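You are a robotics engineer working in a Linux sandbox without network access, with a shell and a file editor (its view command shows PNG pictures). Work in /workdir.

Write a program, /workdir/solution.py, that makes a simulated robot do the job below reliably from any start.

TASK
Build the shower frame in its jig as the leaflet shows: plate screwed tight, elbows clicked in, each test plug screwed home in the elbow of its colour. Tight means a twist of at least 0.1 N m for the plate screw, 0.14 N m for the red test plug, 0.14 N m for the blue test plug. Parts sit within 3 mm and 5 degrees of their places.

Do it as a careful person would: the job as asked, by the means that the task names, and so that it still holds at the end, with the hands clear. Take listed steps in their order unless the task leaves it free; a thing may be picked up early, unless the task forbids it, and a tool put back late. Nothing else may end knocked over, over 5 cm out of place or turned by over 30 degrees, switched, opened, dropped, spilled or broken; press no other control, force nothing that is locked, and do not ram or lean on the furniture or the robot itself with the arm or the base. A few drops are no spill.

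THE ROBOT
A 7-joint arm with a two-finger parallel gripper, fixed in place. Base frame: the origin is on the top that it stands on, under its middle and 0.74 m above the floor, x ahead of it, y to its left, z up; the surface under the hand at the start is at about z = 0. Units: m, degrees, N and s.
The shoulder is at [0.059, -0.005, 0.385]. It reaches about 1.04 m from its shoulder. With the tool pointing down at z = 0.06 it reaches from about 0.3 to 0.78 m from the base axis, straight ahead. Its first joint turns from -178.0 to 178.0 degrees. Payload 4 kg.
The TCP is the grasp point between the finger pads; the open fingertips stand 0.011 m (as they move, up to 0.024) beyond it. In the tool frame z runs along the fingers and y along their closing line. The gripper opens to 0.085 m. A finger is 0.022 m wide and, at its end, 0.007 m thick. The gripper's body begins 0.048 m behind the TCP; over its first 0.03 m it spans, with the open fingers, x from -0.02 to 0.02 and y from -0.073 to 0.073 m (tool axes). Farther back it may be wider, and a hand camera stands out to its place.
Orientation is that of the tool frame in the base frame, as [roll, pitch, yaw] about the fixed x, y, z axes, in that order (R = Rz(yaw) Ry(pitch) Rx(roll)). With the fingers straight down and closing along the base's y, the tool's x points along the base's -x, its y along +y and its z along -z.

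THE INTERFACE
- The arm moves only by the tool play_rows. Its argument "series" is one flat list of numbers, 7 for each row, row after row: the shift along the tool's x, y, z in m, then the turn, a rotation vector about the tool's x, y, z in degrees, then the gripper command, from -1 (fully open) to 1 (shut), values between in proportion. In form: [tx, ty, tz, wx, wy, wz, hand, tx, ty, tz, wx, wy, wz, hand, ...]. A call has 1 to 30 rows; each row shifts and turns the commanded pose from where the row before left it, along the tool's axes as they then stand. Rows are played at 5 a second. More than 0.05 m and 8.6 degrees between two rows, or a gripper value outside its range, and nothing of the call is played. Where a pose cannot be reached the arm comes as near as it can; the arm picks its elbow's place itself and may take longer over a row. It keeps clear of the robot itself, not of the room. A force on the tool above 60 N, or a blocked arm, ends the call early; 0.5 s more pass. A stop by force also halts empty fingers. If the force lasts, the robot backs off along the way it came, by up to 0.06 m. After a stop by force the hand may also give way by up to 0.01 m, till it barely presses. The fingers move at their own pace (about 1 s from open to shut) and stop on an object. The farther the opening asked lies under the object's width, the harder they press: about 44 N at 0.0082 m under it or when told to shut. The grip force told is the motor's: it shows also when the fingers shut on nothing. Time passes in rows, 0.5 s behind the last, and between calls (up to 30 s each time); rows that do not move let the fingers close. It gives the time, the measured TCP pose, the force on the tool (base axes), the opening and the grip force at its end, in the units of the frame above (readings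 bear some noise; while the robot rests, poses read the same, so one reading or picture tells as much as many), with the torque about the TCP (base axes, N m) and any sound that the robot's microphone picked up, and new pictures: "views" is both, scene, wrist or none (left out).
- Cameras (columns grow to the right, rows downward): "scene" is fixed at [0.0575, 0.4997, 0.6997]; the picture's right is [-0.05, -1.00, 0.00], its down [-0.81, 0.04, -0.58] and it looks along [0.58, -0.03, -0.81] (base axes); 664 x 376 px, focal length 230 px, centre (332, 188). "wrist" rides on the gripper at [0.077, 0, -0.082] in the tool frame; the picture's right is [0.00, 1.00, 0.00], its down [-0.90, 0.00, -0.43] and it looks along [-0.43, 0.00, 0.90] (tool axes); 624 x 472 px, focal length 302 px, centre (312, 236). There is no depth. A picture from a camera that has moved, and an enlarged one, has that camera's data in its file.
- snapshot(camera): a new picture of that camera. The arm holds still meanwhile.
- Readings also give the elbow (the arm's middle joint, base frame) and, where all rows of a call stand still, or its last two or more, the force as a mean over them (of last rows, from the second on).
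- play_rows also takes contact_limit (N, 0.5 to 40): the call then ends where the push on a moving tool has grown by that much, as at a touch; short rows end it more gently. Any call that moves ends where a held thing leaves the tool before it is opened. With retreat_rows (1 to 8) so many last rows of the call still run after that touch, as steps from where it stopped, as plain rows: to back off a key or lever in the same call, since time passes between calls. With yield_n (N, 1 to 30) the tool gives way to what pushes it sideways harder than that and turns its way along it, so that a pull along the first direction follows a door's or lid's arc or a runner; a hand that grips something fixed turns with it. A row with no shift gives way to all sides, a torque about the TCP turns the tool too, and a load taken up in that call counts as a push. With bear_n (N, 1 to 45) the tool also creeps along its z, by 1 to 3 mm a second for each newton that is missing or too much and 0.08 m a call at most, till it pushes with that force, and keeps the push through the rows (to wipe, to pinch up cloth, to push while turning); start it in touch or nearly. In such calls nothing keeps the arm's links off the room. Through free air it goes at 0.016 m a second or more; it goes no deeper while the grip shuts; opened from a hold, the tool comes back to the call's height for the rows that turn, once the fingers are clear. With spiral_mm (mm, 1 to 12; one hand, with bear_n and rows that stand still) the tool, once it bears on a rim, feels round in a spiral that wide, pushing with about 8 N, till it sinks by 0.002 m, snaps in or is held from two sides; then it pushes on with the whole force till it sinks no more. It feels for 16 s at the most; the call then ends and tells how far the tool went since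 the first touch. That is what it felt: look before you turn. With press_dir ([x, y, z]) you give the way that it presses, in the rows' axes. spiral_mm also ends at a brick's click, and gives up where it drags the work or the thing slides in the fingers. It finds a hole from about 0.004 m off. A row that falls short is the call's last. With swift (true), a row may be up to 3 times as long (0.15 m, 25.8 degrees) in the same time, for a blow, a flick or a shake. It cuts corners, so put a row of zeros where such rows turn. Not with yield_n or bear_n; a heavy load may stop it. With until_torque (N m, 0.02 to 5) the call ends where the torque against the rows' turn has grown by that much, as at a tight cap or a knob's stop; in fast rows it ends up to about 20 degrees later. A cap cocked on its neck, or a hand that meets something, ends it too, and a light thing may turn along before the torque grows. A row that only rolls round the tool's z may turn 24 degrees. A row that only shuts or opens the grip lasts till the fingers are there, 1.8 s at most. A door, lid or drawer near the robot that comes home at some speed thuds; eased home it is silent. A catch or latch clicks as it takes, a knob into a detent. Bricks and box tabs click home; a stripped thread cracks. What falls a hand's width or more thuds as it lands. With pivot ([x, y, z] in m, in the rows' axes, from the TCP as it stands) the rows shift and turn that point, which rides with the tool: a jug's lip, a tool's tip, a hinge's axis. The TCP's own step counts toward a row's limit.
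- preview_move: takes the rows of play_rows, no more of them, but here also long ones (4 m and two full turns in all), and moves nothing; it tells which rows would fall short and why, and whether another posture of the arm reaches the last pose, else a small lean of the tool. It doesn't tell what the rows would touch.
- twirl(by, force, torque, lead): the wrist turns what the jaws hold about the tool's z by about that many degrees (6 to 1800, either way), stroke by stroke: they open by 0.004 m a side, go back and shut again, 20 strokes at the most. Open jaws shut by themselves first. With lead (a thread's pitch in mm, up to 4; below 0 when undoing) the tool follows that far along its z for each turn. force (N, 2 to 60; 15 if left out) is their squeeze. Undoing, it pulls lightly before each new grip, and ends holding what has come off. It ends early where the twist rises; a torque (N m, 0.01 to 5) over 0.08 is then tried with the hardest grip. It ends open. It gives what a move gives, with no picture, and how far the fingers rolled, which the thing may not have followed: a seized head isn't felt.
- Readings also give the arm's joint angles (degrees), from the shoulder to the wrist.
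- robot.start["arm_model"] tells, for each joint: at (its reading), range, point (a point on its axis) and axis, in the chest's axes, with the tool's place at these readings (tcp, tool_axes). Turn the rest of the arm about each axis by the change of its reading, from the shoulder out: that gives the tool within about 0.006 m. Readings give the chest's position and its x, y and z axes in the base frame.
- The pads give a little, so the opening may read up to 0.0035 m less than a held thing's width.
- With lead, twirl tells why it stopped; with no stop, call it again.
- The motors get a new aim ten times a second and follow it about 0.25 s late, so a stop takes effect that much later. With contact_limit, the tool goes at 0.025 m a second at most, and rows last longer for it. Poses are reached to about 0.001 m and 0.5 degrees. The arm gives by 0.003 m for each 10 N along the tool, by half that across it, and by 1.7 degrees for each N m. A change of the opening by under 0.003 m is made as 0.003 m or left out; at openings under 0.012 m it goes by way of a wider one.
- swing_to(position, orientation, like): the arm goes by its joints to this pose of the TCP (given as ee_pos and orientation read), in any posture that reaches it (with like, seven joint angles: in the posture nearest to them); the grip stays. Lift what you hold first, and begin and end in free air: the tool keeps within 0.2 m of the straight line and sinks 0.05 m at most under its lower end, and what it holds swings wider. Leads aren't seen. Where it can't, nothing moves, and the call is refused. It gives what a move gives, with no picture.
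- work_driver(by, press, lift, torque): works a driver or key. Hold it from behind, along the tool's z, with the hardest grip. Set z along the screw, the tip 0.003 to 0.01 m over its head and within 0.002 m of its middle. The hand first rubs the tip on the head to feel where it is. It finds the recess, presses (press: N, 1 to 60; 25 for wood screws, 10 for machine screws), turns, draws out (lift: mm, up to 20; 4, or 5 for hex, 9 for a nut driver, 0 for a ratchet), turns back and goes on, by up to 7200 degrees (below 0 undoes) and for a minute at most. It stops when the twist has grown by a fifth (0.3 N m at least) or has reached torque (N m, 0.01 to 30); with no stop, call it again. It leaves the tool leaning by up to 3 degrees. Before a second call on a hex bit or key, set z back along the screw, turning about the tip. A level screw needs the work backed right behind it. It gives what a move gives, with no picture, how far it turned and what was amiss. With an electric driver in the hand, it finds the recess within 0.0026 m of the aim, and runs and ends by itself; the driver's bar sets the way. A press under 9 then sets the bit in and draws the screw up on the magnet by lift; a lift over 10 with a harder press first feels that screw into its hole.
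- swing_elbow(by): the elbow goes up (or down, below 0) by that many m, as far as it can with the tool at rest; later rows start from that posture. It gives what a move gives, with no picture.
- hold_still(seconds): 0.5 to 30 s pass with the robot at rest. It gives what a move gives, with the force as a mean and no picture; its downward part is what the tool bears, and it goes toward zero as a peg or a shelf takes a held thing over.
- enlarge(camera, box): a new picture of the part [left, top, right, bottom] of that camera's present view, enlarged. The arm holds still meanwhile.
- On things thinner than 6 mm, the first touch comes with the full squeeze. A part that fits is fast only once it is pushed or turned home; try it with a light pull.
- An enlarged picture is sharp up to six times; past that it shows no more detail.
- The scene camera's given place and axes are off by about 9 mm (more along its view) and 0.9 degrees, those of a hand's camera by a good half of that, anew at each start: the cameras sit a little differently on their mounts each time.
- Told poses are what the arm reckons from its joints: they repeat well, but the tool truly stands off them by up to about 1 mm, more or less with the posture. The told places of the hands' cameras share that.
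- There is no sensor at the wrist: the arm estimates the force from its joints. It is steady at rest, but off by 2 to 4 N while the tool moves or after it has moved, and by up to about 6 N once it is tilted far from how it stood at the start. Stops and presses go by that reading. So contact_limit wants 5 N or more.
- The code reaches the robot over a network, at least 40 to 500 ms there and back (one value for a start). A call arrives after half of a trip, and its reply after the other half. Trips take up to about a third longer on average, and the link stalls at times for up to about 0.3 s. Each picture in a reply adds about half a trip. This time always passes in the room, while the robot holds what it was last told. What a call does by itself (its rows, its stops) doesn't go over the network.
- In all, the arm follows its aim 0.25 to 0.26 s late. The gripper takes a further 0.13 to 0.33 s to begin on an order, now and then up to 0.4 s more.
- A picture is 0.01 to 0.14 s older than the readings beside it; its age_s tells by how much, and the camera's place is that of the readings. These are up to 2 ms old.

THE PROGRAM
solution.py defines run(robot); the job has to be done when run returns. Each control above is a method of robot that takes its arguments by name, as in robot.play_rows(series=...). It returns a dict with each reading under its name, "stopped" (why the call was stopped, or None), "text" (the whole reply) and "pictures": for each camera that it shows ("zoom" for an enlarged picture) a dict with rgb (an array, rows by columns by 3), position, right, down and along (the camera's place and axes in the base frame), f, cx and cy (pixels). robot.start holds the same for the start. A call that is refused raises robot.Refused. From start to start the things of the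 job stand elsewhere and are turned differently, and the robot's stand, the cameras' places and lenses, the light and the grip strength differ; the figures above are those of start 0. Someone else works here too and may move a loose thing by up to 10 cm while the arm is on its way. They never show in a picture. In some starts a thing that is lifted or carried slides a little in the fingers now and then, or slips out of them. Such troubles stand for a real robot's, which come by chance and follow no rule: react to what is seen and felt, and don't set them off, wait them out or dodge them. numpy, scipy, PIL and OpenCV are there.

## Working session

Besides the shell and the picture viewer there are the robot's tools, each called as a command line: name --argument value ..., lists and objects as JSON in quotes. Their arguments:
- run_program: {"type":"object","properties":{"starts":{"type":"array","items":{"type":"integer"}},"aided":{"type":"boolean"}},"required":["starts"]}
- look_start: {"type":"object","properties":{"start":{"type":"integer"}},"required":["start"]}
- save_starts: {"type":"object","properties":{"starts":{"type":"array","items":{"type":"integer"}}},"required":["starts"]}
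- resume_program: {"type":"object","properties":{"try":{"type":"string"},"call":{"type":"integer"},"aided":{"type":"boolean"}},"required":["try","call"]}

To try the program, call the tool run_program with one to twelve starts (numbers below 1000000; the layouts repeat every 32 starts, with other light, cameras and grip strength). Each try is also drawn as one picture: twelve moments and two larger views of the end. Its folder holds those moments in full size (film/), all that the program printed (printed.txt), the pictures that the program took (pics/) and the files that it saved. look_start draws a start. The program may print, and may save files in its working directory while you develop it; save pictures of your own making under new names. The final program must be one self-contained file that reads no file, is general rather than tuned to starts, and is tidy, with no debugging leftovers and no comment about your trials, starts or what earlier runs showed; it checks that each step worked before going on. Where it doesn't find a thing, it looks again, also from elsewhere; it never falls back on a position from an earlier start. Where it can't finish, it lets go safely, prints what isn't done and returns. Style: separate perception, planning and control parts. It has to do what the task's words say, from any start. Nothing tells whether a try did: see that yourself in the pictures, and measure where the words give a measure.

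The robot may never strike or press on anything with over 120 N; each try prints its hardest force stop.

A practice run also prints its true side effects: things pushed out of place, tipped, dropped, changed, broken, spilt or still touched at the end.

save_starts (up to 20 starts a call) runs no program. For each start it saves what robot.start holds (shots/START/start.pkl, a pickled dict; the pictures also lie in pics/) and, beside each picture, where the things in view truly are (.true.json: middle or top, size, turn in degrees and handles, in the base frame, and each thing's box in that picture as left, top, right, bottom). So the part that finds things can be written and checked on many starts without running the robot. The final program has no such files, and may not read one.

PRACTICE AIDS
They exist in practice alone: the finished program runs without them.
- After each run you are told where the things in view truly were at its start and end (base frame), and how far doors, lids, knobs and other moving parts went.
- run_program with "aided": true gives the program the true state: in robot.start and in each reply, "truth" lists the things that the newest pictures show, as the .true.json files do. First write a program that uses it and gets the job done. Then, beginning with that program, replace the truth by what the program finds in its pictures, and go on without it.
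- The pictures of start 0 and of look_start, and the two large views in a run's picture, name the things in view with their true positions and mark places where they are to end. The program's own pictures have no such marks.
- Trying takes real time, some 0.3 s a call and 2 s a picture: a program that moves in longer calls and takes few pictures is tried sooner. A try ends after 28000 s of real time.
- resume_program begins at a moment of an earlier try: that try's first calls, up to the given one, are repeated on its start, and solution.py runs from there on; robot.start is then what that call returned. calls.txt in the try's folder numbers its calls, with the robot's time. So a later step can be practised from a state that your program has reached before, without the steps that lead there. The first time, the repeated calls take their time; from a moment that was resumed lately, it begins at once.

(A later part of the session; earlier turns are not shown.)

View /tmp/a.png

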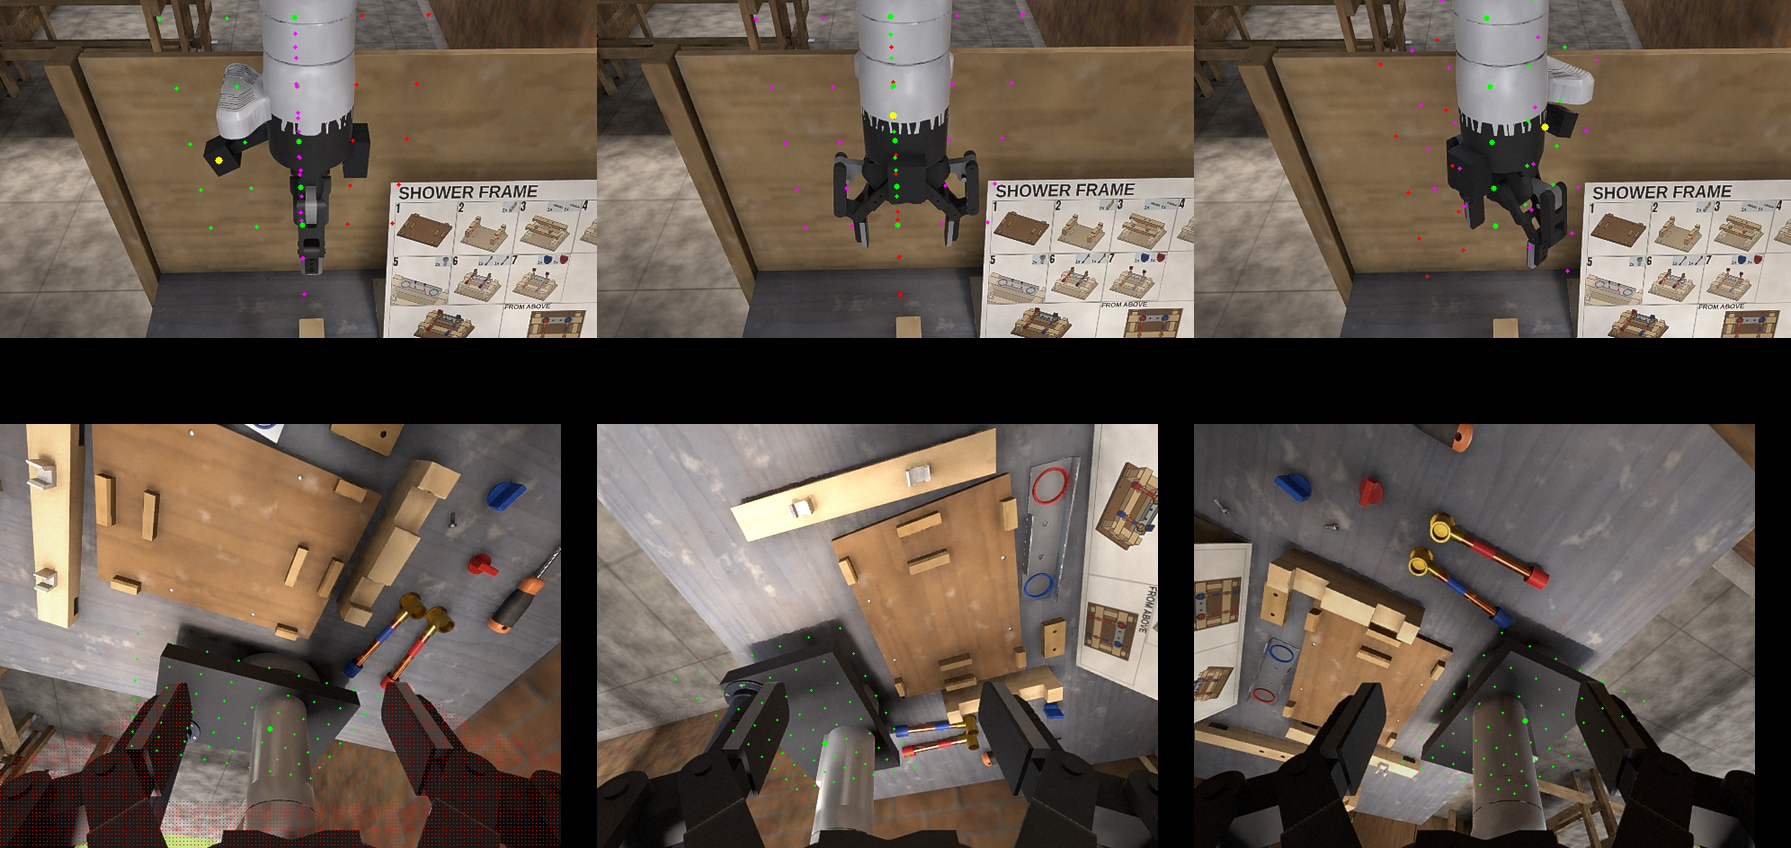

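```bash
cd /workdir && ls -la . src dev runs && cat src/10_geometry.py
```

```text
.:
total 44
drwxr-xr-x  8 agent agent 4096 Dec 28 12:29 .
drwxr-xr-x 22 root  root  4096 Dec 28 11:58 ..
drwxr-xr-x  2 agent agent 4096 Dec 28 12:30 dev
drwxr-xr-x  2 agent agent 4096 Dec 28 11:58 pics
drwxr-xr-x  9 agent agent 4096 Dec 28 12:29 runs
drwxr-xr-x 34 agent agent 4096 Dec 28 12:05 shots
-rw-r--r--  1 agent agent 5806 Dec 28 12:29 solution.py
drwxr-xr-x  2 agent agent 4096 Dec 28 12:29 src
drwxr-xr-x  3 agent agent 4096 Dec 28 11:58 start0

dev:
total 72
drwxr-xr-x 2 agent agent 4096 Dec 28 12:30 .
drwxr-xr-x 8 agent agent 4096 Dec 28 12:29 ..
-rw-r--r-- 1 agent agent 3643 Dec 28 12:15 ba0.py
-rw-r--r-- 1 agent agent  529 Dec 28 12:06 e1.py
-rw-r--r-- 1 agent agent 1470 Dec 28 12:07 e2.py
-rw-r--r-- 1 agent agent 1658 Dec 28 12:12 e3.py
-rw-r--r-- 1 agent agent 2566 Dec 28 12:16 e4.py
-rw-r--r-- 1 agent agent 1255 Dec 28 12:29 e5.py
-rw-r--r-- 1 agent agent 2048 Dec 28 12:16 kin0.py
-rw-r--r-- 1 agent agent 2503 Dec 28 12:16 lib0.py
-rw-r--r-- 1 agent agent 3998 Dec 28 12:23 m1.py
-rw-r--r-- 1 agent agent 1303 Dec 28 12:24 m2.py
-rw-r--r-- 1 agent agent 2768 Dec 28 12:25 m3.py
-rw-r--r-- 1 agent agent 1360 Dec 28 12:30 m4.py
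-rw-r--r-- 1 agent agent  807 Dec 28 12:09 mont.py
-rw-r--r-- 1 agent agent  278 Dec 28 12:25 mount0.pkl
-rw-r--r-- 1 agent agent 5958 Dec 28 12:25 p0.py

runs:
total 36
drwxr-xr-x 9 agent agent 4096 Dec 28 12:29 .
drwxr-xr-x 8 agent agent 4096 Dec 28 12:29 ..
drwxr-xr-x 3 agent agent 4096 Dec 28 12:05 003_start5
drwxr-xr-x 4 agent agent 4096 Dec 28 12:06 004_start0
drwxr-xr-x 4 agent agent 4096 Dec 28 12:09 005_start0
drwxr-xr-x 4 agent agent 4096 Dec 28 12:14 006_start0
drwxr-xr-x 4 agent agent 4096 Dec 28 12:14 006_start2
drwxr-xr-x 4 agent agent 4096 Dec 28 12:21 007_start0
drwxr-xr-x 4 agent agent 4096 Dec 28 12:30 008_start0

src:
total 24
drwxr-xr-x 2 agent agent 4096 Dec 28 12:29 .
drwxr-xr-x 8 agent agent 4096 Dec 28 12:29 ..
-rw-r--r-- 1 agent agent 6996 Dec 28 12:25 10_geometry.py
-rw-r--r-- 1 agent agent 5788 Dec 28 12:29 20_parts.py
import itertools

import cv2
import numpy as np
from scipy import ndimage
from scipy.optimize import least_squares
from scipy.spatial.transform import Rotation

MM = 0.001
EX, EY, EZ = np.eye(3)


class Trouble(Exception):
    """A step did not work out; the message tells what was seen or felt."""


# =============================================================================
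# Geometry: poses are 4 x 4 matrices, lengths in metres, angles in degrees
# =============================================================================

def shift(x=0.0, y=0.0, z=0.0):
    pose = np.eye(4)
    pose[:3, 3] = x, y, z
    return pose


def turn(axis, degrees):
    pose = np.eye(4)
    pose[:3, :3] = cv2.Rodrigues(np.asarray(axis, float) * np.radians(degrees))[0]
    return pose


def twist(six):
    """Pose from a shift and a rotation vector in radians."""
    pose = shift(*six[:3])
    pose[:3, :3] = cv2.Rodrigues(np.array(six[3:6], float))[0]
    return pose


def flat(x, y, z, yaw):
    return shift(x, y, z) @ turn(EZ, yaw)


def inv(pose):
    out = np.eye(4)
    out[:3, :3] = pose[:3, :3].T
    out[:3, 3] = -pose[:3, :3].T @ pose[:3, 3]
    return out


def apply(pose, points):
    return np.asarray(points, float) @ pose[:3, :3].T + pose[:3, 3]


def rotvec(matrix):
    return Rotation.from_matrix(matrix[:3, :3]).as_rotvec()


def unit(v):
    return v / np.maximum(np.linalg.norm(v, axis=-1, keepdims=True), 1e-12)


def wrap(degrees, period=360.0):
    return (degrees + period / 2) % period - period / 2


def heading(v):
    return float(np.degrees(np.arctan2(v[1], v[0])))


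def angle_between(a, b):
    return float(np.degrees(np.arccos(np.clip(unit(a) @ unit(b), -1, 1))))


def gap(a, b):
    """Distance and angle between two poses."""
    return (float(np.linalg.norm(a[:3, 3] - b[:3, 3])),
            float(np.degrees(np.linalg.norm(rotvec(inv(a) @ b)))))


def blend(a, b, share):
    out = a @ twist([0, 0, 0, *(share * rotvec(inv(a) @ b))])
    out[:3, 3] = a[:3, 3] + share * (b[:3, 3] - a[:3, 3])
    return out


def tool_down(position, yaw):
    """Fingers straight down, the camera's side of the hand towards the heading yaw."""
    return flat(*position, yaw) @ turn(EX, 180)


class Shape:
    """A rigid thing, given in millimetres: edges that show in pictures and convex solids."""

    def __init__(self, spacing=3.0):
        self.spacing = spacing
        self.points, self.tangents = np.zeros((0, 3)), np.zeros((0, 3))
        self.rods, self.solids, self.corners = [], [], []

    def line(self, a, b, spacing=None):
        a, b = np.array(a, float), np.array(b, float)
        count = max(1, round(np.linalg.norm(b - a) / (spacing or self.spacing)))
        share = (np.arange(count)[:, None] + 0.5) / count
        return self._edges(a + share * (b - a), np.tile(unit(b - a), (count, 1)))

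    def loop(self, corners, spacing=None):
        for a, b in zip(corners, np.roll(corners, -1, axis=0)):
            self.line(a, b, spacing)
        return self

    def circle(self, centre, radius, axis=2, spacing=None):
        count = max(12, int(2 * np.pi * radius / (spacing or self.spacing)))
        out = self._ring(count, axis)
        return self._edges(np.array(centre) + radius * out, np.cross(np.eye(3)[axis], out))

    def prism(self, outline, axis, low, high, edges=True, solid=True):
        """An outline in the two other axes, drawn out along the given one."""
        ends = [np.insert(np.array(outline, float), axis, end, axis=1) for end in (low, high)]
        if edges:
            self.loop(ends[0]).loop(ends[1])
            for a, b in zip(*ends):
                self.line(a, b)
        if solid:
            normals = unit(np.cross(np.roll(ends[0], -1, axis=0) - ends[0], np.eye(3)[axis]))
            normals *= np.sign(np.sum(normals * (ends[0] - ends[0].mean(0)), axis=1))[:, None]
            offsets = np.r_[np.sum(normals * ends[0], axis=1), high, -low]
            self.solids.append((np.vstack([normals, np.eye(3)[axis], -np.eye(3)[axis]]), offsets * MM))
            self.corners.append(np.vstack(ends) * MM)
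        return self

    def box(self, x, y, z, edges=True):
        outline = [(x[0], y[0]), (x[1], y[0]), (x[1], y[1]), (x[0], y[1])]
        return self.prism(outline, 2, min(z), max(z), edges)

    def rod(self, centre, radius, axis, low, high, rims=(0, 1), solid=True):
        """A cylinder along an axis, round the centre given in the two other axes."""
        ends = [np.insert(np.array(centre, float), axis, end) for end in (low, high)]
        for i in rims:
            self.circle(ends[i], radius, axis)
        count = max(1, round((high - low) / self.spacing))
        share = (np.arange(count)[:, None] + 0.5) / count
        self.rods.append(((ends[0] + share * (ends[1] - ends[0])) * MM, np.eye(3)[axis], radius * MM))
        if solid:
            outline = np.delete(self._ring(12, axis), axis, axis=1) * radius + centre
            self.prism(outline, axis, low, high, edges=False)
        return self

    def outline_from(self, eye):
        """Edge points and their tangents, with the flanks of the cylinders as seen from eye."""
        points, tangents = [self.points], [self.tangents]
        for spine, axis, radius in self.rods:
            to_eye = eye - spine[0]
            to_eye = to_eye - axis * (to_eye @ axis)
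            near = radius / max(np.linalg.norm(to_eye), 1e-9)
            if near < 0.8:
                for side in (-1, 1):
                    out = near * unit(to_eye) + side * np.sqrt(1 - near ** 2) * np.cross(axis, unit(to_eye))
                    points.append(spine + radius * out)
                    tangents.append(np.tile(axis, (len(spine), 1)))
        return np.vstack(points), np.vstack(tangents)

    def hides(self, eye, points, grow=-0.25 * MM):
        """Which points lie behind or in the shape as seen from eye (all in the shape's axes)."""
        hidden = np.zeros(len(points), bool)
        for normals, offsets in self.solids:
            rate = (points - eye) @ normals.T
            rate[np.abs(rate) < 1e-12] = 1e-12
            share = (offsets + grow - normals @ eye) / rate
            enter = np.where(rate < 0, share, 0).max(1)
            hidden |= enter < np.where(rate > 0, share, 1).min(1).clip(max=1)
        return hidden

    def distance(self, points):
        """About how far each point lies outside the shape (below zero: inside)."""
        return np.min([(points @ normals.T - offsets).max(1) for normals, offsets in self.solids], axis=0)

    def bounds(self):
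        corners = np.vstack(self.corners)
        return corners.min(0), corners.max(0)

    def _edges(self, points, tangents):
        self.points = np.vstack([self.points, points * MM])
        self.tangents = np.vstack([self.tangents, tangents])
        return self

    @staticmethod
    def _ring(count, axis):
        angles = np.arange(count) * 2 * np.pi / count
        return np.insert(np.c_[np.cos(angles), np.sin(angles)], axis, 0, axis=1)
```

```bash
cd /workdir && cat src/20_parts.py && cat dev/lib0.py dev/kin0.py
```

```text
# =============================================================================
# The kit: shapes in millimetres, each standing on z = 0, and where they belong
# =============================================================================

SIDES = (-1, 1)


def jig_shape():
    shape = Shape(4).box((-128, 128), (-182, 182), (0, 15))
    for stud, s in itertools.product((-135, 135), SIDES):
        stop = [(0, 15), (0, 29), (3, 33), (16, 33), (16, 15)]
        shape.prism([(stud + s * (19.8 + a), z) for a, z in stop], 0, -30, 30)
        shape.prism([(s * (110.8 + a), z) for a, z in stop], 1, stud - 19, stud + 19)
    return shape


def stand_shape():
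    """The block with two holes, in which a screw can be stood upright."""
    shape = Shape(2).box((-40, 40), (-18, 18), (0, 15))
    return shape.circle((-22, 0, 15), 3.5, spacing=0.7).circle((22, 0, 15), 3.5, spacing=0.7)


def stud_shape():
    housing = [(24.5, 63), (23, 61.4), (23, 47), (-23, 47), (-23, 61.4), (-24.5, 63)]
    outline = [(-110, 0), (110, 0), (110, 63), *[(at + x, z) for at in (60, -60) for x, z in housing], (-110, 63)]
    shape = Shape().prism(outline, 1, -19, 19, solid=False).box((-110, 110), (-19, 19), (0, 47), False)
    for x in ((-110, -84), (-36, 36), (84, 110)):
        shape.box(x, (-19, 19), (0, 63), False)
    return shape


def noggin_shape():
    notch = [(19.4, 0), (19.4, 16), (-19.4, 16), (-19.4, 0)]
    outline = [(-170, 32), (170, 32), (170, 0), *[(at + x, z) for at in (135, -135) for x, z in notch], (-170, 0)]
    shape = Shape().prism(outline, 1, -22.5, 22.5, solid=False).box((-170, 170), (-22.5, 22.5), (16, 32), False)
    for x in ((-170, -154.4), (-115.6, 115.6), (154.4, 170)):
        shape.box(x, (-22.5, 22.5), (0, 32), False)
    return shape


def with_inserts(shape):
    for x, radius in itertools.product((-25, 25), (3.3, 6.05)):
        shape.circle((x, 0, 32), radius, spacing=1)
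    return shape


def with_clips(shape):
    shape.spacing = 2
    jaw = [(13, 32), (13, 57), (11, 57), (8, 52.7), (8, 41)]
    for at in (-75, 75):
        outline = [(at + x, z) for x, z in jaw] + [(at - x, z) for x, z in jaw[::-1]]
        shape.prism(outline, 1, -8, 8, solid=False).box((at - 13, at + 13), (-8, 8), (32, 41), False)
        for s in SIDES:
            shape.prism([(at + s * x, z) for x, z in jaw[:4] + [(8, 32)]], 1, -8, 8, edges=False)
    return shape


def plate_shape():
    """The blue ring lies towards +x, the long flange towards +y."""
    shape = Shape(2.5).box((-103.7, 103.7), (-26, 26), (0, 3))
    shape.box((-103.7, 103.7), (23.8, 26), (3, 19)).box((-45.3, 45.3), (-26, -23.8), (3, 19))
    for s in SIDES:
        shape.circle((s * 25, 0, 3), 3.95, spacing=0.8)
        for radius in (18.75, 22):
            shape.circle((s * 75, 0, 7), radius, spacing=2)
    return shape


def screw_shape():
    """The head sits on z = 0 and the shank hangs below it."""
    shape = Shape(0.4).rod((0, 0), 5.45, 2, 0, 3.3).rod((0, 0), 2.8, 2, -15.2, 0, ())
    return shape.circle((0, 0, 4.2), 4.6).circle((0, 0, -16), 2.2)


def elbow_shape():
    """The socket stands on the origin and the tail runs along +x."""
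    shape = Shape(2).rod((0, 0), 18, 2, 0, 4).rod((0, 0), 13.8, 2, 4, 40, (1,)).circle((0, 0, 40), 11)
    shape.rod((0, 14), 9.1, 0, 14, 32, (1,)).rod((0, 14), 7.5, 0, 32, 150, ()).rod((0, 14), 14, 0, 150, 180)
    return shape.circle((50, 0, 14), 7.55, 0).circle((85, 0, 14), 7.55, 0)


def plug_shape():
    """The wing runs along x."""
    shape = Shape(1.2).rod((0, 0), 10.3, 2, 0, 12.3, (0,)).rod((0, 0), 16, 2, 12.3, 16.5)
    return shape.box((-16.7, 16.7), (-4.8, 4.8), (16.5, 37))


def leaflet_shape():
    """The leaflet leans back along +x from its foot at the origin."""
    shape = Shape(8).loop([(0, -210, 1), (0, 210, 1), (190, 210, 265), (190, -210, 265)])
    return shape.prism([(0, 0), (195, 0), (195, 267), (188, 267), (0, 3)], 1, -210, 210, edges=False)


def driver_shape():
    return Shape().box((-110, 0), (-17, 17), (0, 32), False).box((0, 110), (-5, 5), (0, 18), False)


def fingertip(opening):
    """How far the fingertips stand beyond the TCP at an opening."""
    return MM * float(np.interp(opening / MM, (0, 11, 30, 50, 60, 70, 78, 85),
                                (24.3, 24.2, 23.3, 20.8, 18.8, 16.2, 13.6, 11)))


def hand_shape(opening):
    """The gripper in the tool frame, as far as the hand's camera can see it."""
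    half, tip = opening / MM / 2, fingertip(opening) / MM
    shape = Shape().box((-20, 20), (-40, 40), (-80, -48), False)
    for s in SIDES:
        pad = [(-11, tip - 38), (11, tip - 38), (11, tip - 3), (8, tip), (-8, tip), (-11, tip - 3)]
        shape.prism(pad, 1, *sorted((s * half, s * (half + 6.8))), edges=False)
        back = [(0, tip - 12), (13, tip - 12), (17, tip - 20), (28, tip - 46), (28, tip - 58), (0, tip - 58)]
        shape.prism([(s * (half + y), z) for y, z in back], 0, -9, 9, edges=False)
        link = [(half, tip - 50), (half + 2, tip - 38), (half + 14, tip - 38), (half + 32, tip - 54),
                (min(half + 44, 73), -70), (5, -80)]
        shape.prism([(s * y, z) for y, z in link], 0, -20, 20, edges=False)
    return shape


def pad_edges(opening):
    """The crisp edges of the two finger pads in the tool frame."""
    shape, half, tip = Shape(0.8), opening / MM / 2, fingertip(opening) / MM
    for s in SIDES:
        shape.line((-11, s * half, tip - 30), (-11, s * half, tip - 6))
        shape.line((-5, s * half, tip), (5, s * half, tip))
        shape.line((11, s * (half + 1.52), tip - 35), (11, s * (half + 1.52), tip - 6))
        shape.line((11, s * (half + 6.53), tip - 33), (11, s * (half + 6.53), tip - 6))
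        shape.line((11, s * (half + 2.5), tip - 37.5), (11, s * (half + 6), tip - 37.5), 0.3)
    return shape
import numpy as np, pickle, time, math
from scipy.spatial.transform import Rotation as Rot

def rpy(o): return Rot.from_euler('xyz', o, degrees=True).as_matrix()
def to_rpy(R): return Rot.from_matrix(R).as_euler('xyz', degrees=True).tolist()
def Rz(a): return Rot.from_euler('z', a, degrees=True).as_matrix()
def Ry(a): return Rot.from_euler('y', a, degrees=True).as_matrix()
def Rx(a): return Rot.from_euler('x', a, degrees=True).as_matrix()
DOWN = np.diag([-1., 1., -1.])
def down(yaw=0., pitch=0.): return Rz(yaw) @ Ry(-pitch) @ DOWN

class Arm:
    def __init__(s, robot):
        s.r = robot; s.take(robot.start); s.hand = -1.; s.n=0
    def take(s, d):
        s.last = d
        s.p = np.array(d['ee_pos']); s.R = rpy(d['orientation']); return d
    def rows(s, p, R, step=0.04, turn=8., p0=None, R0=None):
        p0 = s.p if p0 is None else p0; R0 = s.R if R0 is None else R0
        w = Rot.from_matrix(R0.T @ R).as_rotvec()
        n = max(1, int(np.ceil(max(np.linalg.norm(p - p0) / step, np.degrees(np.linalg.norm(w)) / turn))))
        out = []
        for i in range(n):
            Ri = R0 @ Rot.from_rotvec(w * i / n).as_matrix()
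            out.append(list(Ri.T @ (p - p0) / n) + list(np.degrees(w) / n) + [s.hand])
        return out
    def play(s, rows, **k):
        for i in range(0, len(rows), 30):
            d = s.take(s.r.play_rows(series=[float(v) for r in rows[i:i+30] for v in r], **k))
            if d['stopped']: print('STOP', d['stopped']); break
        return d
    def go(s, p, R=None, step=0.04, turn=8., **k):
        p=np.array(p,float); R = s.R if R is None else R
        d = s.play(s.rows(p, R, step, turn), **k)
        log('go', p.round(4), 'err', ((s.p-p)*1000).round(1), np.degrees(Rot.from_matrix(s.R@R.T).as_rotvec()).round(1), 'q', d['joint angles'], 'F', d['force'], 't', d['time_s'])
        return d
    def grip(s, w):
        s.hand = float(np.clip(1 - 2*w/0.085, -1, 1))
        d = s.play([[0]*6+[s.hand]])
        log('grip', w, d['gripper_width'], d['gripper_force']); return d
    def snap(s, cam='wrist'):
        return s.r.snapshot(camera=cam)
    def zoom(s, box, cam='wrist'):
        return s.r.enlarge(camera=cam, box=list(box))
    def look(s, c, yaw, pitch, dist):
        """camera axis through c"""
        R = down(yaw, pitch - 25.5)
        along = R @ np.array([-0.4305,0,0.9026])
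        return s.go(np.array(c) - along*dist - R @ np.array([0.077,0,-0.082]), R)
def log(*a):
    with open('log.txt','a') as f: print(*a,file=f)
class Kin:
    def __init__(s, start):
        m = start['arm_model']; C = np.array(start['chest axes']).T; c = np.array(start['chest position'])
        s.at = np.radians(m['at']); s.range = np.radians(m['range'])
        s.point = np.array(m['point']) @ C.T + c; s.axis = np.array(m['axis']) @ C.T
        s.axis /= np.linalg.norm(s.axis, axis=1)[:, None]
        s.tcp = C @ np.array(m['tcp']) + c
        s.tool = Rot.from_matrix(C @ np.array(m['tool_axes']).T).as_matrix()
    def fk(s, q):
        Rs = Rot.from_rotvec(s.axis * (q - s.at)[:, None]).as_matrix()
        R = np.eye(3); t = np.zeros(3); P = []; A = []
        for i in range(7):
            P.append(R @ s.point[i] + t); A.append(R @ s.axis[i])
            t = t + R @ (s.point[i] - Rs[i] @ s.point[i]); R = R @ Rs[i]
        return R @ s.tcp + t, R @ s.tool, np.array(P), np.array(A)
    def ik(s, p, R, q0):
        q = np.array(q0, float)
        for it in range(60):
            p1, R1, P, A = s.fk(q)
            e = np.r_[p - p1, 0.3 * Rot.from_matrix(R @ R1.T).as_rotvec(), -0.01 * q[2]]
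            if np.linalg.norm(e[:6]) < 2e-4 and it > 3: break
            J = np.vstack([np.cross(A, p1 - P).T, 0.3 * A.T, 0.01 * np.eye(7)[2]])
            dq = np.linalg.solve(J.T @ J + 1e-5 * np.eye(7), J.T @ e)
            dq *= min(1, 0.4 / np.abs(dq).max()); q = np.clip(q + dq, s.range[:, 0], s.range[:, 1])
        return q, np.linalg.norm(e[:6])
    def seed(s, p, R):
        w = p - 0.31 * R[:, 2]; az = np.arctan2(w[1], w[0] - 0.06)
        yaw = np.arctan2(-R[1, 0], -R[0, 0])
        return np.array([az, 0.5, 0, 1.6, 0, 1.0, (yaw - az) % (2 * np.pi) - np.pi])
def swing(a, kin, p, R):
    p = np.array(p, float)
    q, e = kin.ik(p, R, kin.seed(p, R))
    d = a.take(a.r.swing_to(position=p.tolist(), orientation=to_rpy(R), like=np.degrees(q).tolist()))
    log('swing', p.round(3), 'ik', np.degrees(q).round(0), round(e,4), 'got', d['joint angles'], 'err', ((a.p-p)*1000).round(1), np.degrees(Rot.from_matrix(a.R@R.T).as_rotvec()).round(1), d['time_s'])
    return d
```

```bash
cd /workdir && cat dev/p0.py dev/mont.py && cat solution.py | tail -60
```

```text
exec(open('/workdir/src/10_geometry.py').read().replace('count = max(1, round(','count = max(1, round(0.0137+'))
import pickle, time
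from mont import mont
np.set_printoptions(suppress=True,linewidth=170,precision=3)
NOMINAL = shift(0.077,0,-0.082) @ turn(EZ,90) @ turn(EX,-25.5)
class View:
    def __init__(s,pic,tool,opening,mount):
        s.rgb=pic['rgb']; s.f=pic['f']; s.c=np.array([pic['cx'],pic['cy']])-0.5; s.tool=tool; s.opening=opening; s.mount=mount
        s.tone=cv2.GaussianBlur(np.sqrt(s.rgb.astype(np.float32)+10),(0,0),0.7)
    @property
    def pose(s): return s.tool@s.mount[0]
    def project(s,X):
        c=apply(inv(s.pose),X); return c[:,:2]/c[:,2:]*s.f+s.c, c[:,2]
    def rays(s,uv):
        return unit(np.c_[(np.array(uv)-s.c)/s.f,np.ones(len(uv))]@s.pose[:3,:3].T)
    def at(s,uv,z):
        d=s.rays(uv); e=s.pose[:3,3]; return e+d*((z-e[2])/d[:,2:])
def calibrate(views,zw=0.0):
    sift=cv2.SIFT_create(1500,contrastThreshold=0.012,enable_precise_upscale=True); F=[]
    for v in views:
        g=cv2.cvtColor(v.rgb,cv2.COLOR_RGB2GRAY); m=np.full(g.shape,255,np.uint8); m[280:,:220]=0; m[280:,420:]=0; m[440:]=0
        k,d=sift.detectAndCompute(g,m); F.append((np.c_[(np.array([x.pt for x in k])-v.c)/v.f,np.ones(len(k))],d))
    M=[]
    for i,j in itertools.combinations(range(len(views)),2):
        for m,n in cv2.BFMatcher().knnMatch(F[i][1],F[j][1],k=2):
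            if m.distance<0.72*n.distance: M.append((i,j,*F[i][0][m.queryIdx],*F[j][0][m.trainIdx]))
    M=np.array(M); T=np.array([v.tool for v in views])
    def tri(x,M):
        C=T@NOMINAL@twist(x); A=C[M[:,0].astype(int)]; B=C[M[:,1].astype(int)]
        a,b=A[:,:3,3],B[:,:3,3]; da=unit(np.einsum('nij,nj->ni',A[:,:3,:3],M[:,2:5])); db=unit(np.einsum('nij,nj->ni',B[:,:3,:3],M[:,5:8]))
        n=np.cross(da,db); s=np.linalg.norm(n,axis=1); n/=s[:,None]
        return np.sum((b-a)*n,1), a+da*(np.sum(np.cross(b-a,db)*n,1)/s)[:,None], s
    e,X,s=tri(np.zeros(6),M); M=M[(abs(e)<0.03)&(s>0.15)&(abs(X[:,2]-0.1)<0.2)]
    r=least_squares(lambda x:tri(x,M)[0],np.zeros(6),loss='cauchy',f_scale=0.0007,x_scale=0.01)
    e,X,s=tri(r.x,M); z=X[abs(e)<0.001,2]
    print('cal',len(M),r.x[:3]*1000,np.degrees(r.x[3:]),np.median(abs(e))*1000,'z',np.median(z[abs(z)<0.004])*1000)
    return NOMINAL@twist(r.x),X[abs(e)<0.001]
def edge_peaks(v,uv,nrm,reach):
    d=np.arange(-reach-2,reach+2.1,1.0,dtype=np.float32); tan=np.c_[-nrm[:,1],nrm[:,0]]
    prof=0
    for t in (-1.5,0,1.5):
        m=(uv[:,None]+t*tan[:,None]+d[None,:,None]*nrm[:,None]).astype(np.float32)
        prof=prof+cv2.remap(v.tone,m[...,0],m[...,1],cv2.INTER_LINEAR,borderMode=cv2.BORDER_REPLICATE)/3
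    g=np.linalg.norm(prof[:,2:]-prof[:,:-2],axis=2)
    l,c,r=g[:,:-2],g[:,1:-1],g[:,2:]
    pk=(c>l)&(c>=r); off=d[2:-2]+0.5*(l-r)/np.where(pk,l-2*c+r,-1)*pk
    return off, pk*c**2/(c**2+0.6**2)
def visible(shape,pose,v,hand=None):
    eye=apply(inv(pose),v.pose[:3,3]); P,T=shape.outline_from(eye)
    uv,z=v.project(apply(pose,P)); ok=(z>0.02)&(uv[:,0]>3)&(uv[:,0]<620)&(uv[:,1]>3)&(uv[:,1]<468)&~shape.hides(eye,P)
    if hand is not None: ok&=~hand.hides(v.mount[0][:3,3],apply(inv(v.tool)@pose,P),0.002)
    return ok,P,T
def crude_hand(w):
    h=Shape(); w=w*500; tip=24-13*(w/42.5)**2
    for s in (-1,1):
        h.box((-11,11),(s*w,s*(w+8)),(tip-40,tip)).box((-14,14),(s*w,s*(w+18)),(-50,tip-8)).box((-20,20),(s*w,s*75),(-80,-25))
    return h.box((-20,20),(-73,73),(-80,-48))
def fit_params(make,pose,x0,views,reaches=(3,1.5,0.8,0.5),free=(0,1,2,5),verbose=True,fixed=()):
    names=list(x0); x=np.r_[np.zeros(6),[x0[n] for n in names]]; prior=x.copy()
    P_=lambda x: pose@twist(np.r_[x[:3]*MM,np.radians(x[3:6])])
    cols=list(free)+[6+i for i,n in enumerate(names) if n not in fixed]
    for reach in reaches:
        sh=make(**dict(zip(names,x[6:]))); alts=[]
        for c in cols:
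            for eps in (1e-4,-1e-4):
                y=x.copy(); y[c]+=eps; s2=make(**dict(zip(names,y[6:])))
                if len(s2.points)==len(sh.points) and [len(r[0]) for r in s2.rods]==[len(r[0]) for r in sh.rods]: break
            alts.append((s2,P_(y),eps))
        Js,Os,Ws=[],[],[]
        for v in views:
            ok,P,T=visible(sh,P_(x),v,crude_hand(v.opening))
            if ok.sum()<3: continue
            uv,z=v.project(apply(P_(x),P[ok])); t=unit(v.project(apply(P_(x),P[ok]+1e-4*T[ok]))[0]-uv); n=np.c_[t[:,1],-t[:,0]]
            mm=z/v.f*1000
            J=np.array([np.sum((v.project(apply(p2,s2.outline_from(apply(inv(p2),v.pose[:3,3]))[0][ok]))[0]-uv)*n,1)/eps for s2,p2,eps in alts]).T*mm[:,None]
            off,w=edge_peaks(v,uv,n,40); Js.append(J); Os.append(off*mm[:,None]); Ws.append(w)
        J,O,W=np.vstack(Js),np.vstack(Os),np.vstack(Ws); d=np.zeros(len(cols))
        for it in range(10):
            r=O-(J@d)[:,None]; k=W*np.exp(-0.5*(r/(reach*0.7))**2); best=k.argmax(1); i=np.arange(len(k)); w=k[i,best]; o=O[i,best]
            H=J.T@(J*w[:,None])+0.02*np.eye(len(cols)); d=np.linalg.solve(H,J.T@(w*o)+0.02*(prior-x)[cols])
        x[cols]+=d
    if verbose:
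        sd=0.3*np.sqrt(np.diag(np.linalg.inv(H)))
        p=P_(x); print('pose',p[:3,3]*1000,round(heading(p[:3,0]),2),x[3:5],'support',round(w.mean(),2),len(w),'rms',np.sqrt(np.sum(w*(o-J@d)**2)/w.sum()).round(2))
        print('   '+', '.join(f'{names[c-6]}={x[c]:.2f}'+('?' if s>0.3 else '') for c,s in zip(cols,sd) if c>=6))
    return P_(x),dict(zip(names,x[6:]))
def overlay(v,items):
    im=np.ascontiguousarray(v.rgb.copy())
    for sh,pose in items:
        ok,P,T=visible(sh,pose,v)
        if ok.any():
            for p in v.project(apply(pose,P[ok]))[0]:
                im[int(round(p[1])),int(round(p[0]))]=(0,255,0); im[int(round(p[1])),int(round(p[0]))+1]=(0,255,0)
    return im
def load(path):
    o=pickle.load(open(path,'rb')); mount=[NOMINAL]; V={}
    for k,(pic,p,R,w) in o.items():
        T=shift(*p); T[:3,:3]=R; V[k]=View(pic,T,w,mount)
    return V,mount
import sys
from PIL import Image, ImageDraw
import numpy as np
def mont(ims, path, cols=3, labels=None, scale=1.0):
    ims=[Image.open(i) if isinstance(i,str) else (Image.fromarray(i) if isinstance(i,np.ndarray) else i) for i in ims]
    if scale!=1: ims=[i.resize((int(i.width*scale),int(i.height*scale)),Image.LANCZOS) for i in ims]
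    w=max(i.width for i in ims);h=max(i.height for i in ims)
    W=Image.new('RGB',(w*cols,h*((len(ims)+cols-1)//cols)))
    for k,i in enumerate(ims):
        W.paste(i,((k%cols)*w,(k//cols)*h))
        if labels: ImageDraw.Draw(W).text(((k%cols)*w+3,(k//cols)*h+3),str(labels[k]),fill=(255,255,0))
    W.save(path)
if __name__=='__main__':
    import os
    mont(sys.argv[4:],sys.argv[1],int(sys.argv[2]),[os.path.basename(f) for f in sys.argv[4:]],float(sys.argv[3]))
    with open('log.txt','a') as f: print(*a,file=f)
class Kin:
    def __init__(s, start):
        m = start['arm_model']; C = np.array(start['chest axes']).T; c = np.array(start['chest position'])
        s.at = np.radians(m['at']); s.range = np.radians(m['range'])
        s.point = np.array(m['point']) @ C.T + c; s.axis = np.array(m['axis']) @ C.T
        s.axis /= np.linalg.norm(s.axis, axis=1)[:, None]
        s.tcp = C @ np.array(m['tcp']) + c
        s.tool = Rot.from_matrix(C @ np.array(m['tool_axes']).T).as_matrix()
    def fk(s, q):
        Rs = Rot.from_rotvec(s.axis * (q - s.at)[:, None]).as_matrix()
        R = np.eye(3); t = np.zeros(3); P = []; A = []
        for i in range(7):
            P.append(R @ s.point[i] + t); A.append(R @ s.axis[i])
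            t = t + R @ (s.point[i] - Rs[i] @ s.point[i]); R = R @ Rs[i]
        return R @ s.tcp + t, R @ s.tool, np.array(P), np.array(A)
    def ik(s, p, R, q0):
        q = np.array(q0, float)
        for it in range(60):
            p1, R1, P, A = s.fk(q)
            e = np.r_[p - p1, 0.3 * Rot.from_matrix(R @ R1.T).as_rotvec(), -0.01 * q[2]]
            if np.linalg.norm(e[:6]) < 2e-4 and it > 3: break
            J = np.vstack([np.cross(A, p1 - P).T, 0.3 * A.T, 0.01 * np.eye(7)[2]])
            dq = np.linalg.solve(J.T @ J + 1e-5 * np.eye(7), J.T @ e)
            dq *= min(1, 0.4 / np.abs(dq).max()); q = np.clip(q + dq, s.range[:, 0], s.range[:, 1])
        return q, np.linalg.norm(e[:6])
    def seed(s, p, R):
        w = p - 0.31 * R[:, 2]; az = np.arctan2(w[1], w[0] - 0.06)
        yaw = np.arctan2(-R[1, 0], -R[0, 0])
        return np.array([az, 0.5, 0, 1.6, 0, 1.0, (yaw - az) % (2 * np.pi) - np.pi])
def swing(a, kin, p, R):
    p = np.array(p, float)
    q, e = kin.ik(p, R, kin.seed(p, R))
    d = a.take(a.r.swing_to(position=p.tolist(), orientation=to_rpy(R), like=np.degrees(q).tolist()))
    log('swing', p.round(3), 'ik', np.degrees(q).round(0), round(e,4), 'got', d['joint angles'], 'err', ((a.p-p)*1000).round(1), np.degrees(Rot.from_matrix(a.R@R.T).as_rotvec()).round(1), d['time_s'])
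    return d
def run(robot):
    a = Arm(robot); kin = Kin(robot.start)
    out = {}
    def keep(name,d):
        out[name]=(list(d['pictures'].values())[0], a.p.copy(), a.R.copy(), a.last['gripper_width'])
    a.go([a.p[0],a.p[1],0.33])
    p=np.array([0.3,0.42,0.36])
    swing(a,kin,p,down(230))
    s=robot.start['pictures']['scene']
    def scene(name,c):
        d=c-s['position']; z=d@s['along']; u=332+s['f']*(d@s['right'])/z; v=188+s['f']*(d@s['down'])/z
        u=np.clip(u,150,664-150); v=np.clip(v,85,376-85)
        keep(name,a.zoom([int(u-150),int(v-85),int(u+150),int(v+85)],'scene'))
    for yaw in (270,180,90+45):
        a.go([0.45,0.5,0.36],down(yaw)); a.play([[0]*6+[-1]]*2); scene(f'h{yaw}',a.p+[0,0,0.07])
    a.go([0.45,0.5,0.36],down(180))
    d=robot.swing_elbow(by=0.2); a.take(d); log(d['text'])
    a.go([0.4,0.0,0.3],down(180))
    d=robot.swing_elbow(by=0.2); a.take(d); log(d['text'])
    a.go([0.35,0.1,0.35],down(200,10));  a.play([[0]*6+[-1]]*2); keep('base0',a.snap())
    a.go([0.25,0.35,0.35],down(250,10));  a.play([[0]*6+[-1]]*2); keep('base1',a.snap())
    a.go([0.4,0.0,0.35],down(180,10))
    a.go([0.25,-0.25,0.35],down(120,10));  a.play([[0]*6+[-1]]*2); keep('base2',a.snap())
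    pickle.dump(out, open('shots.pkl','wb'))
```

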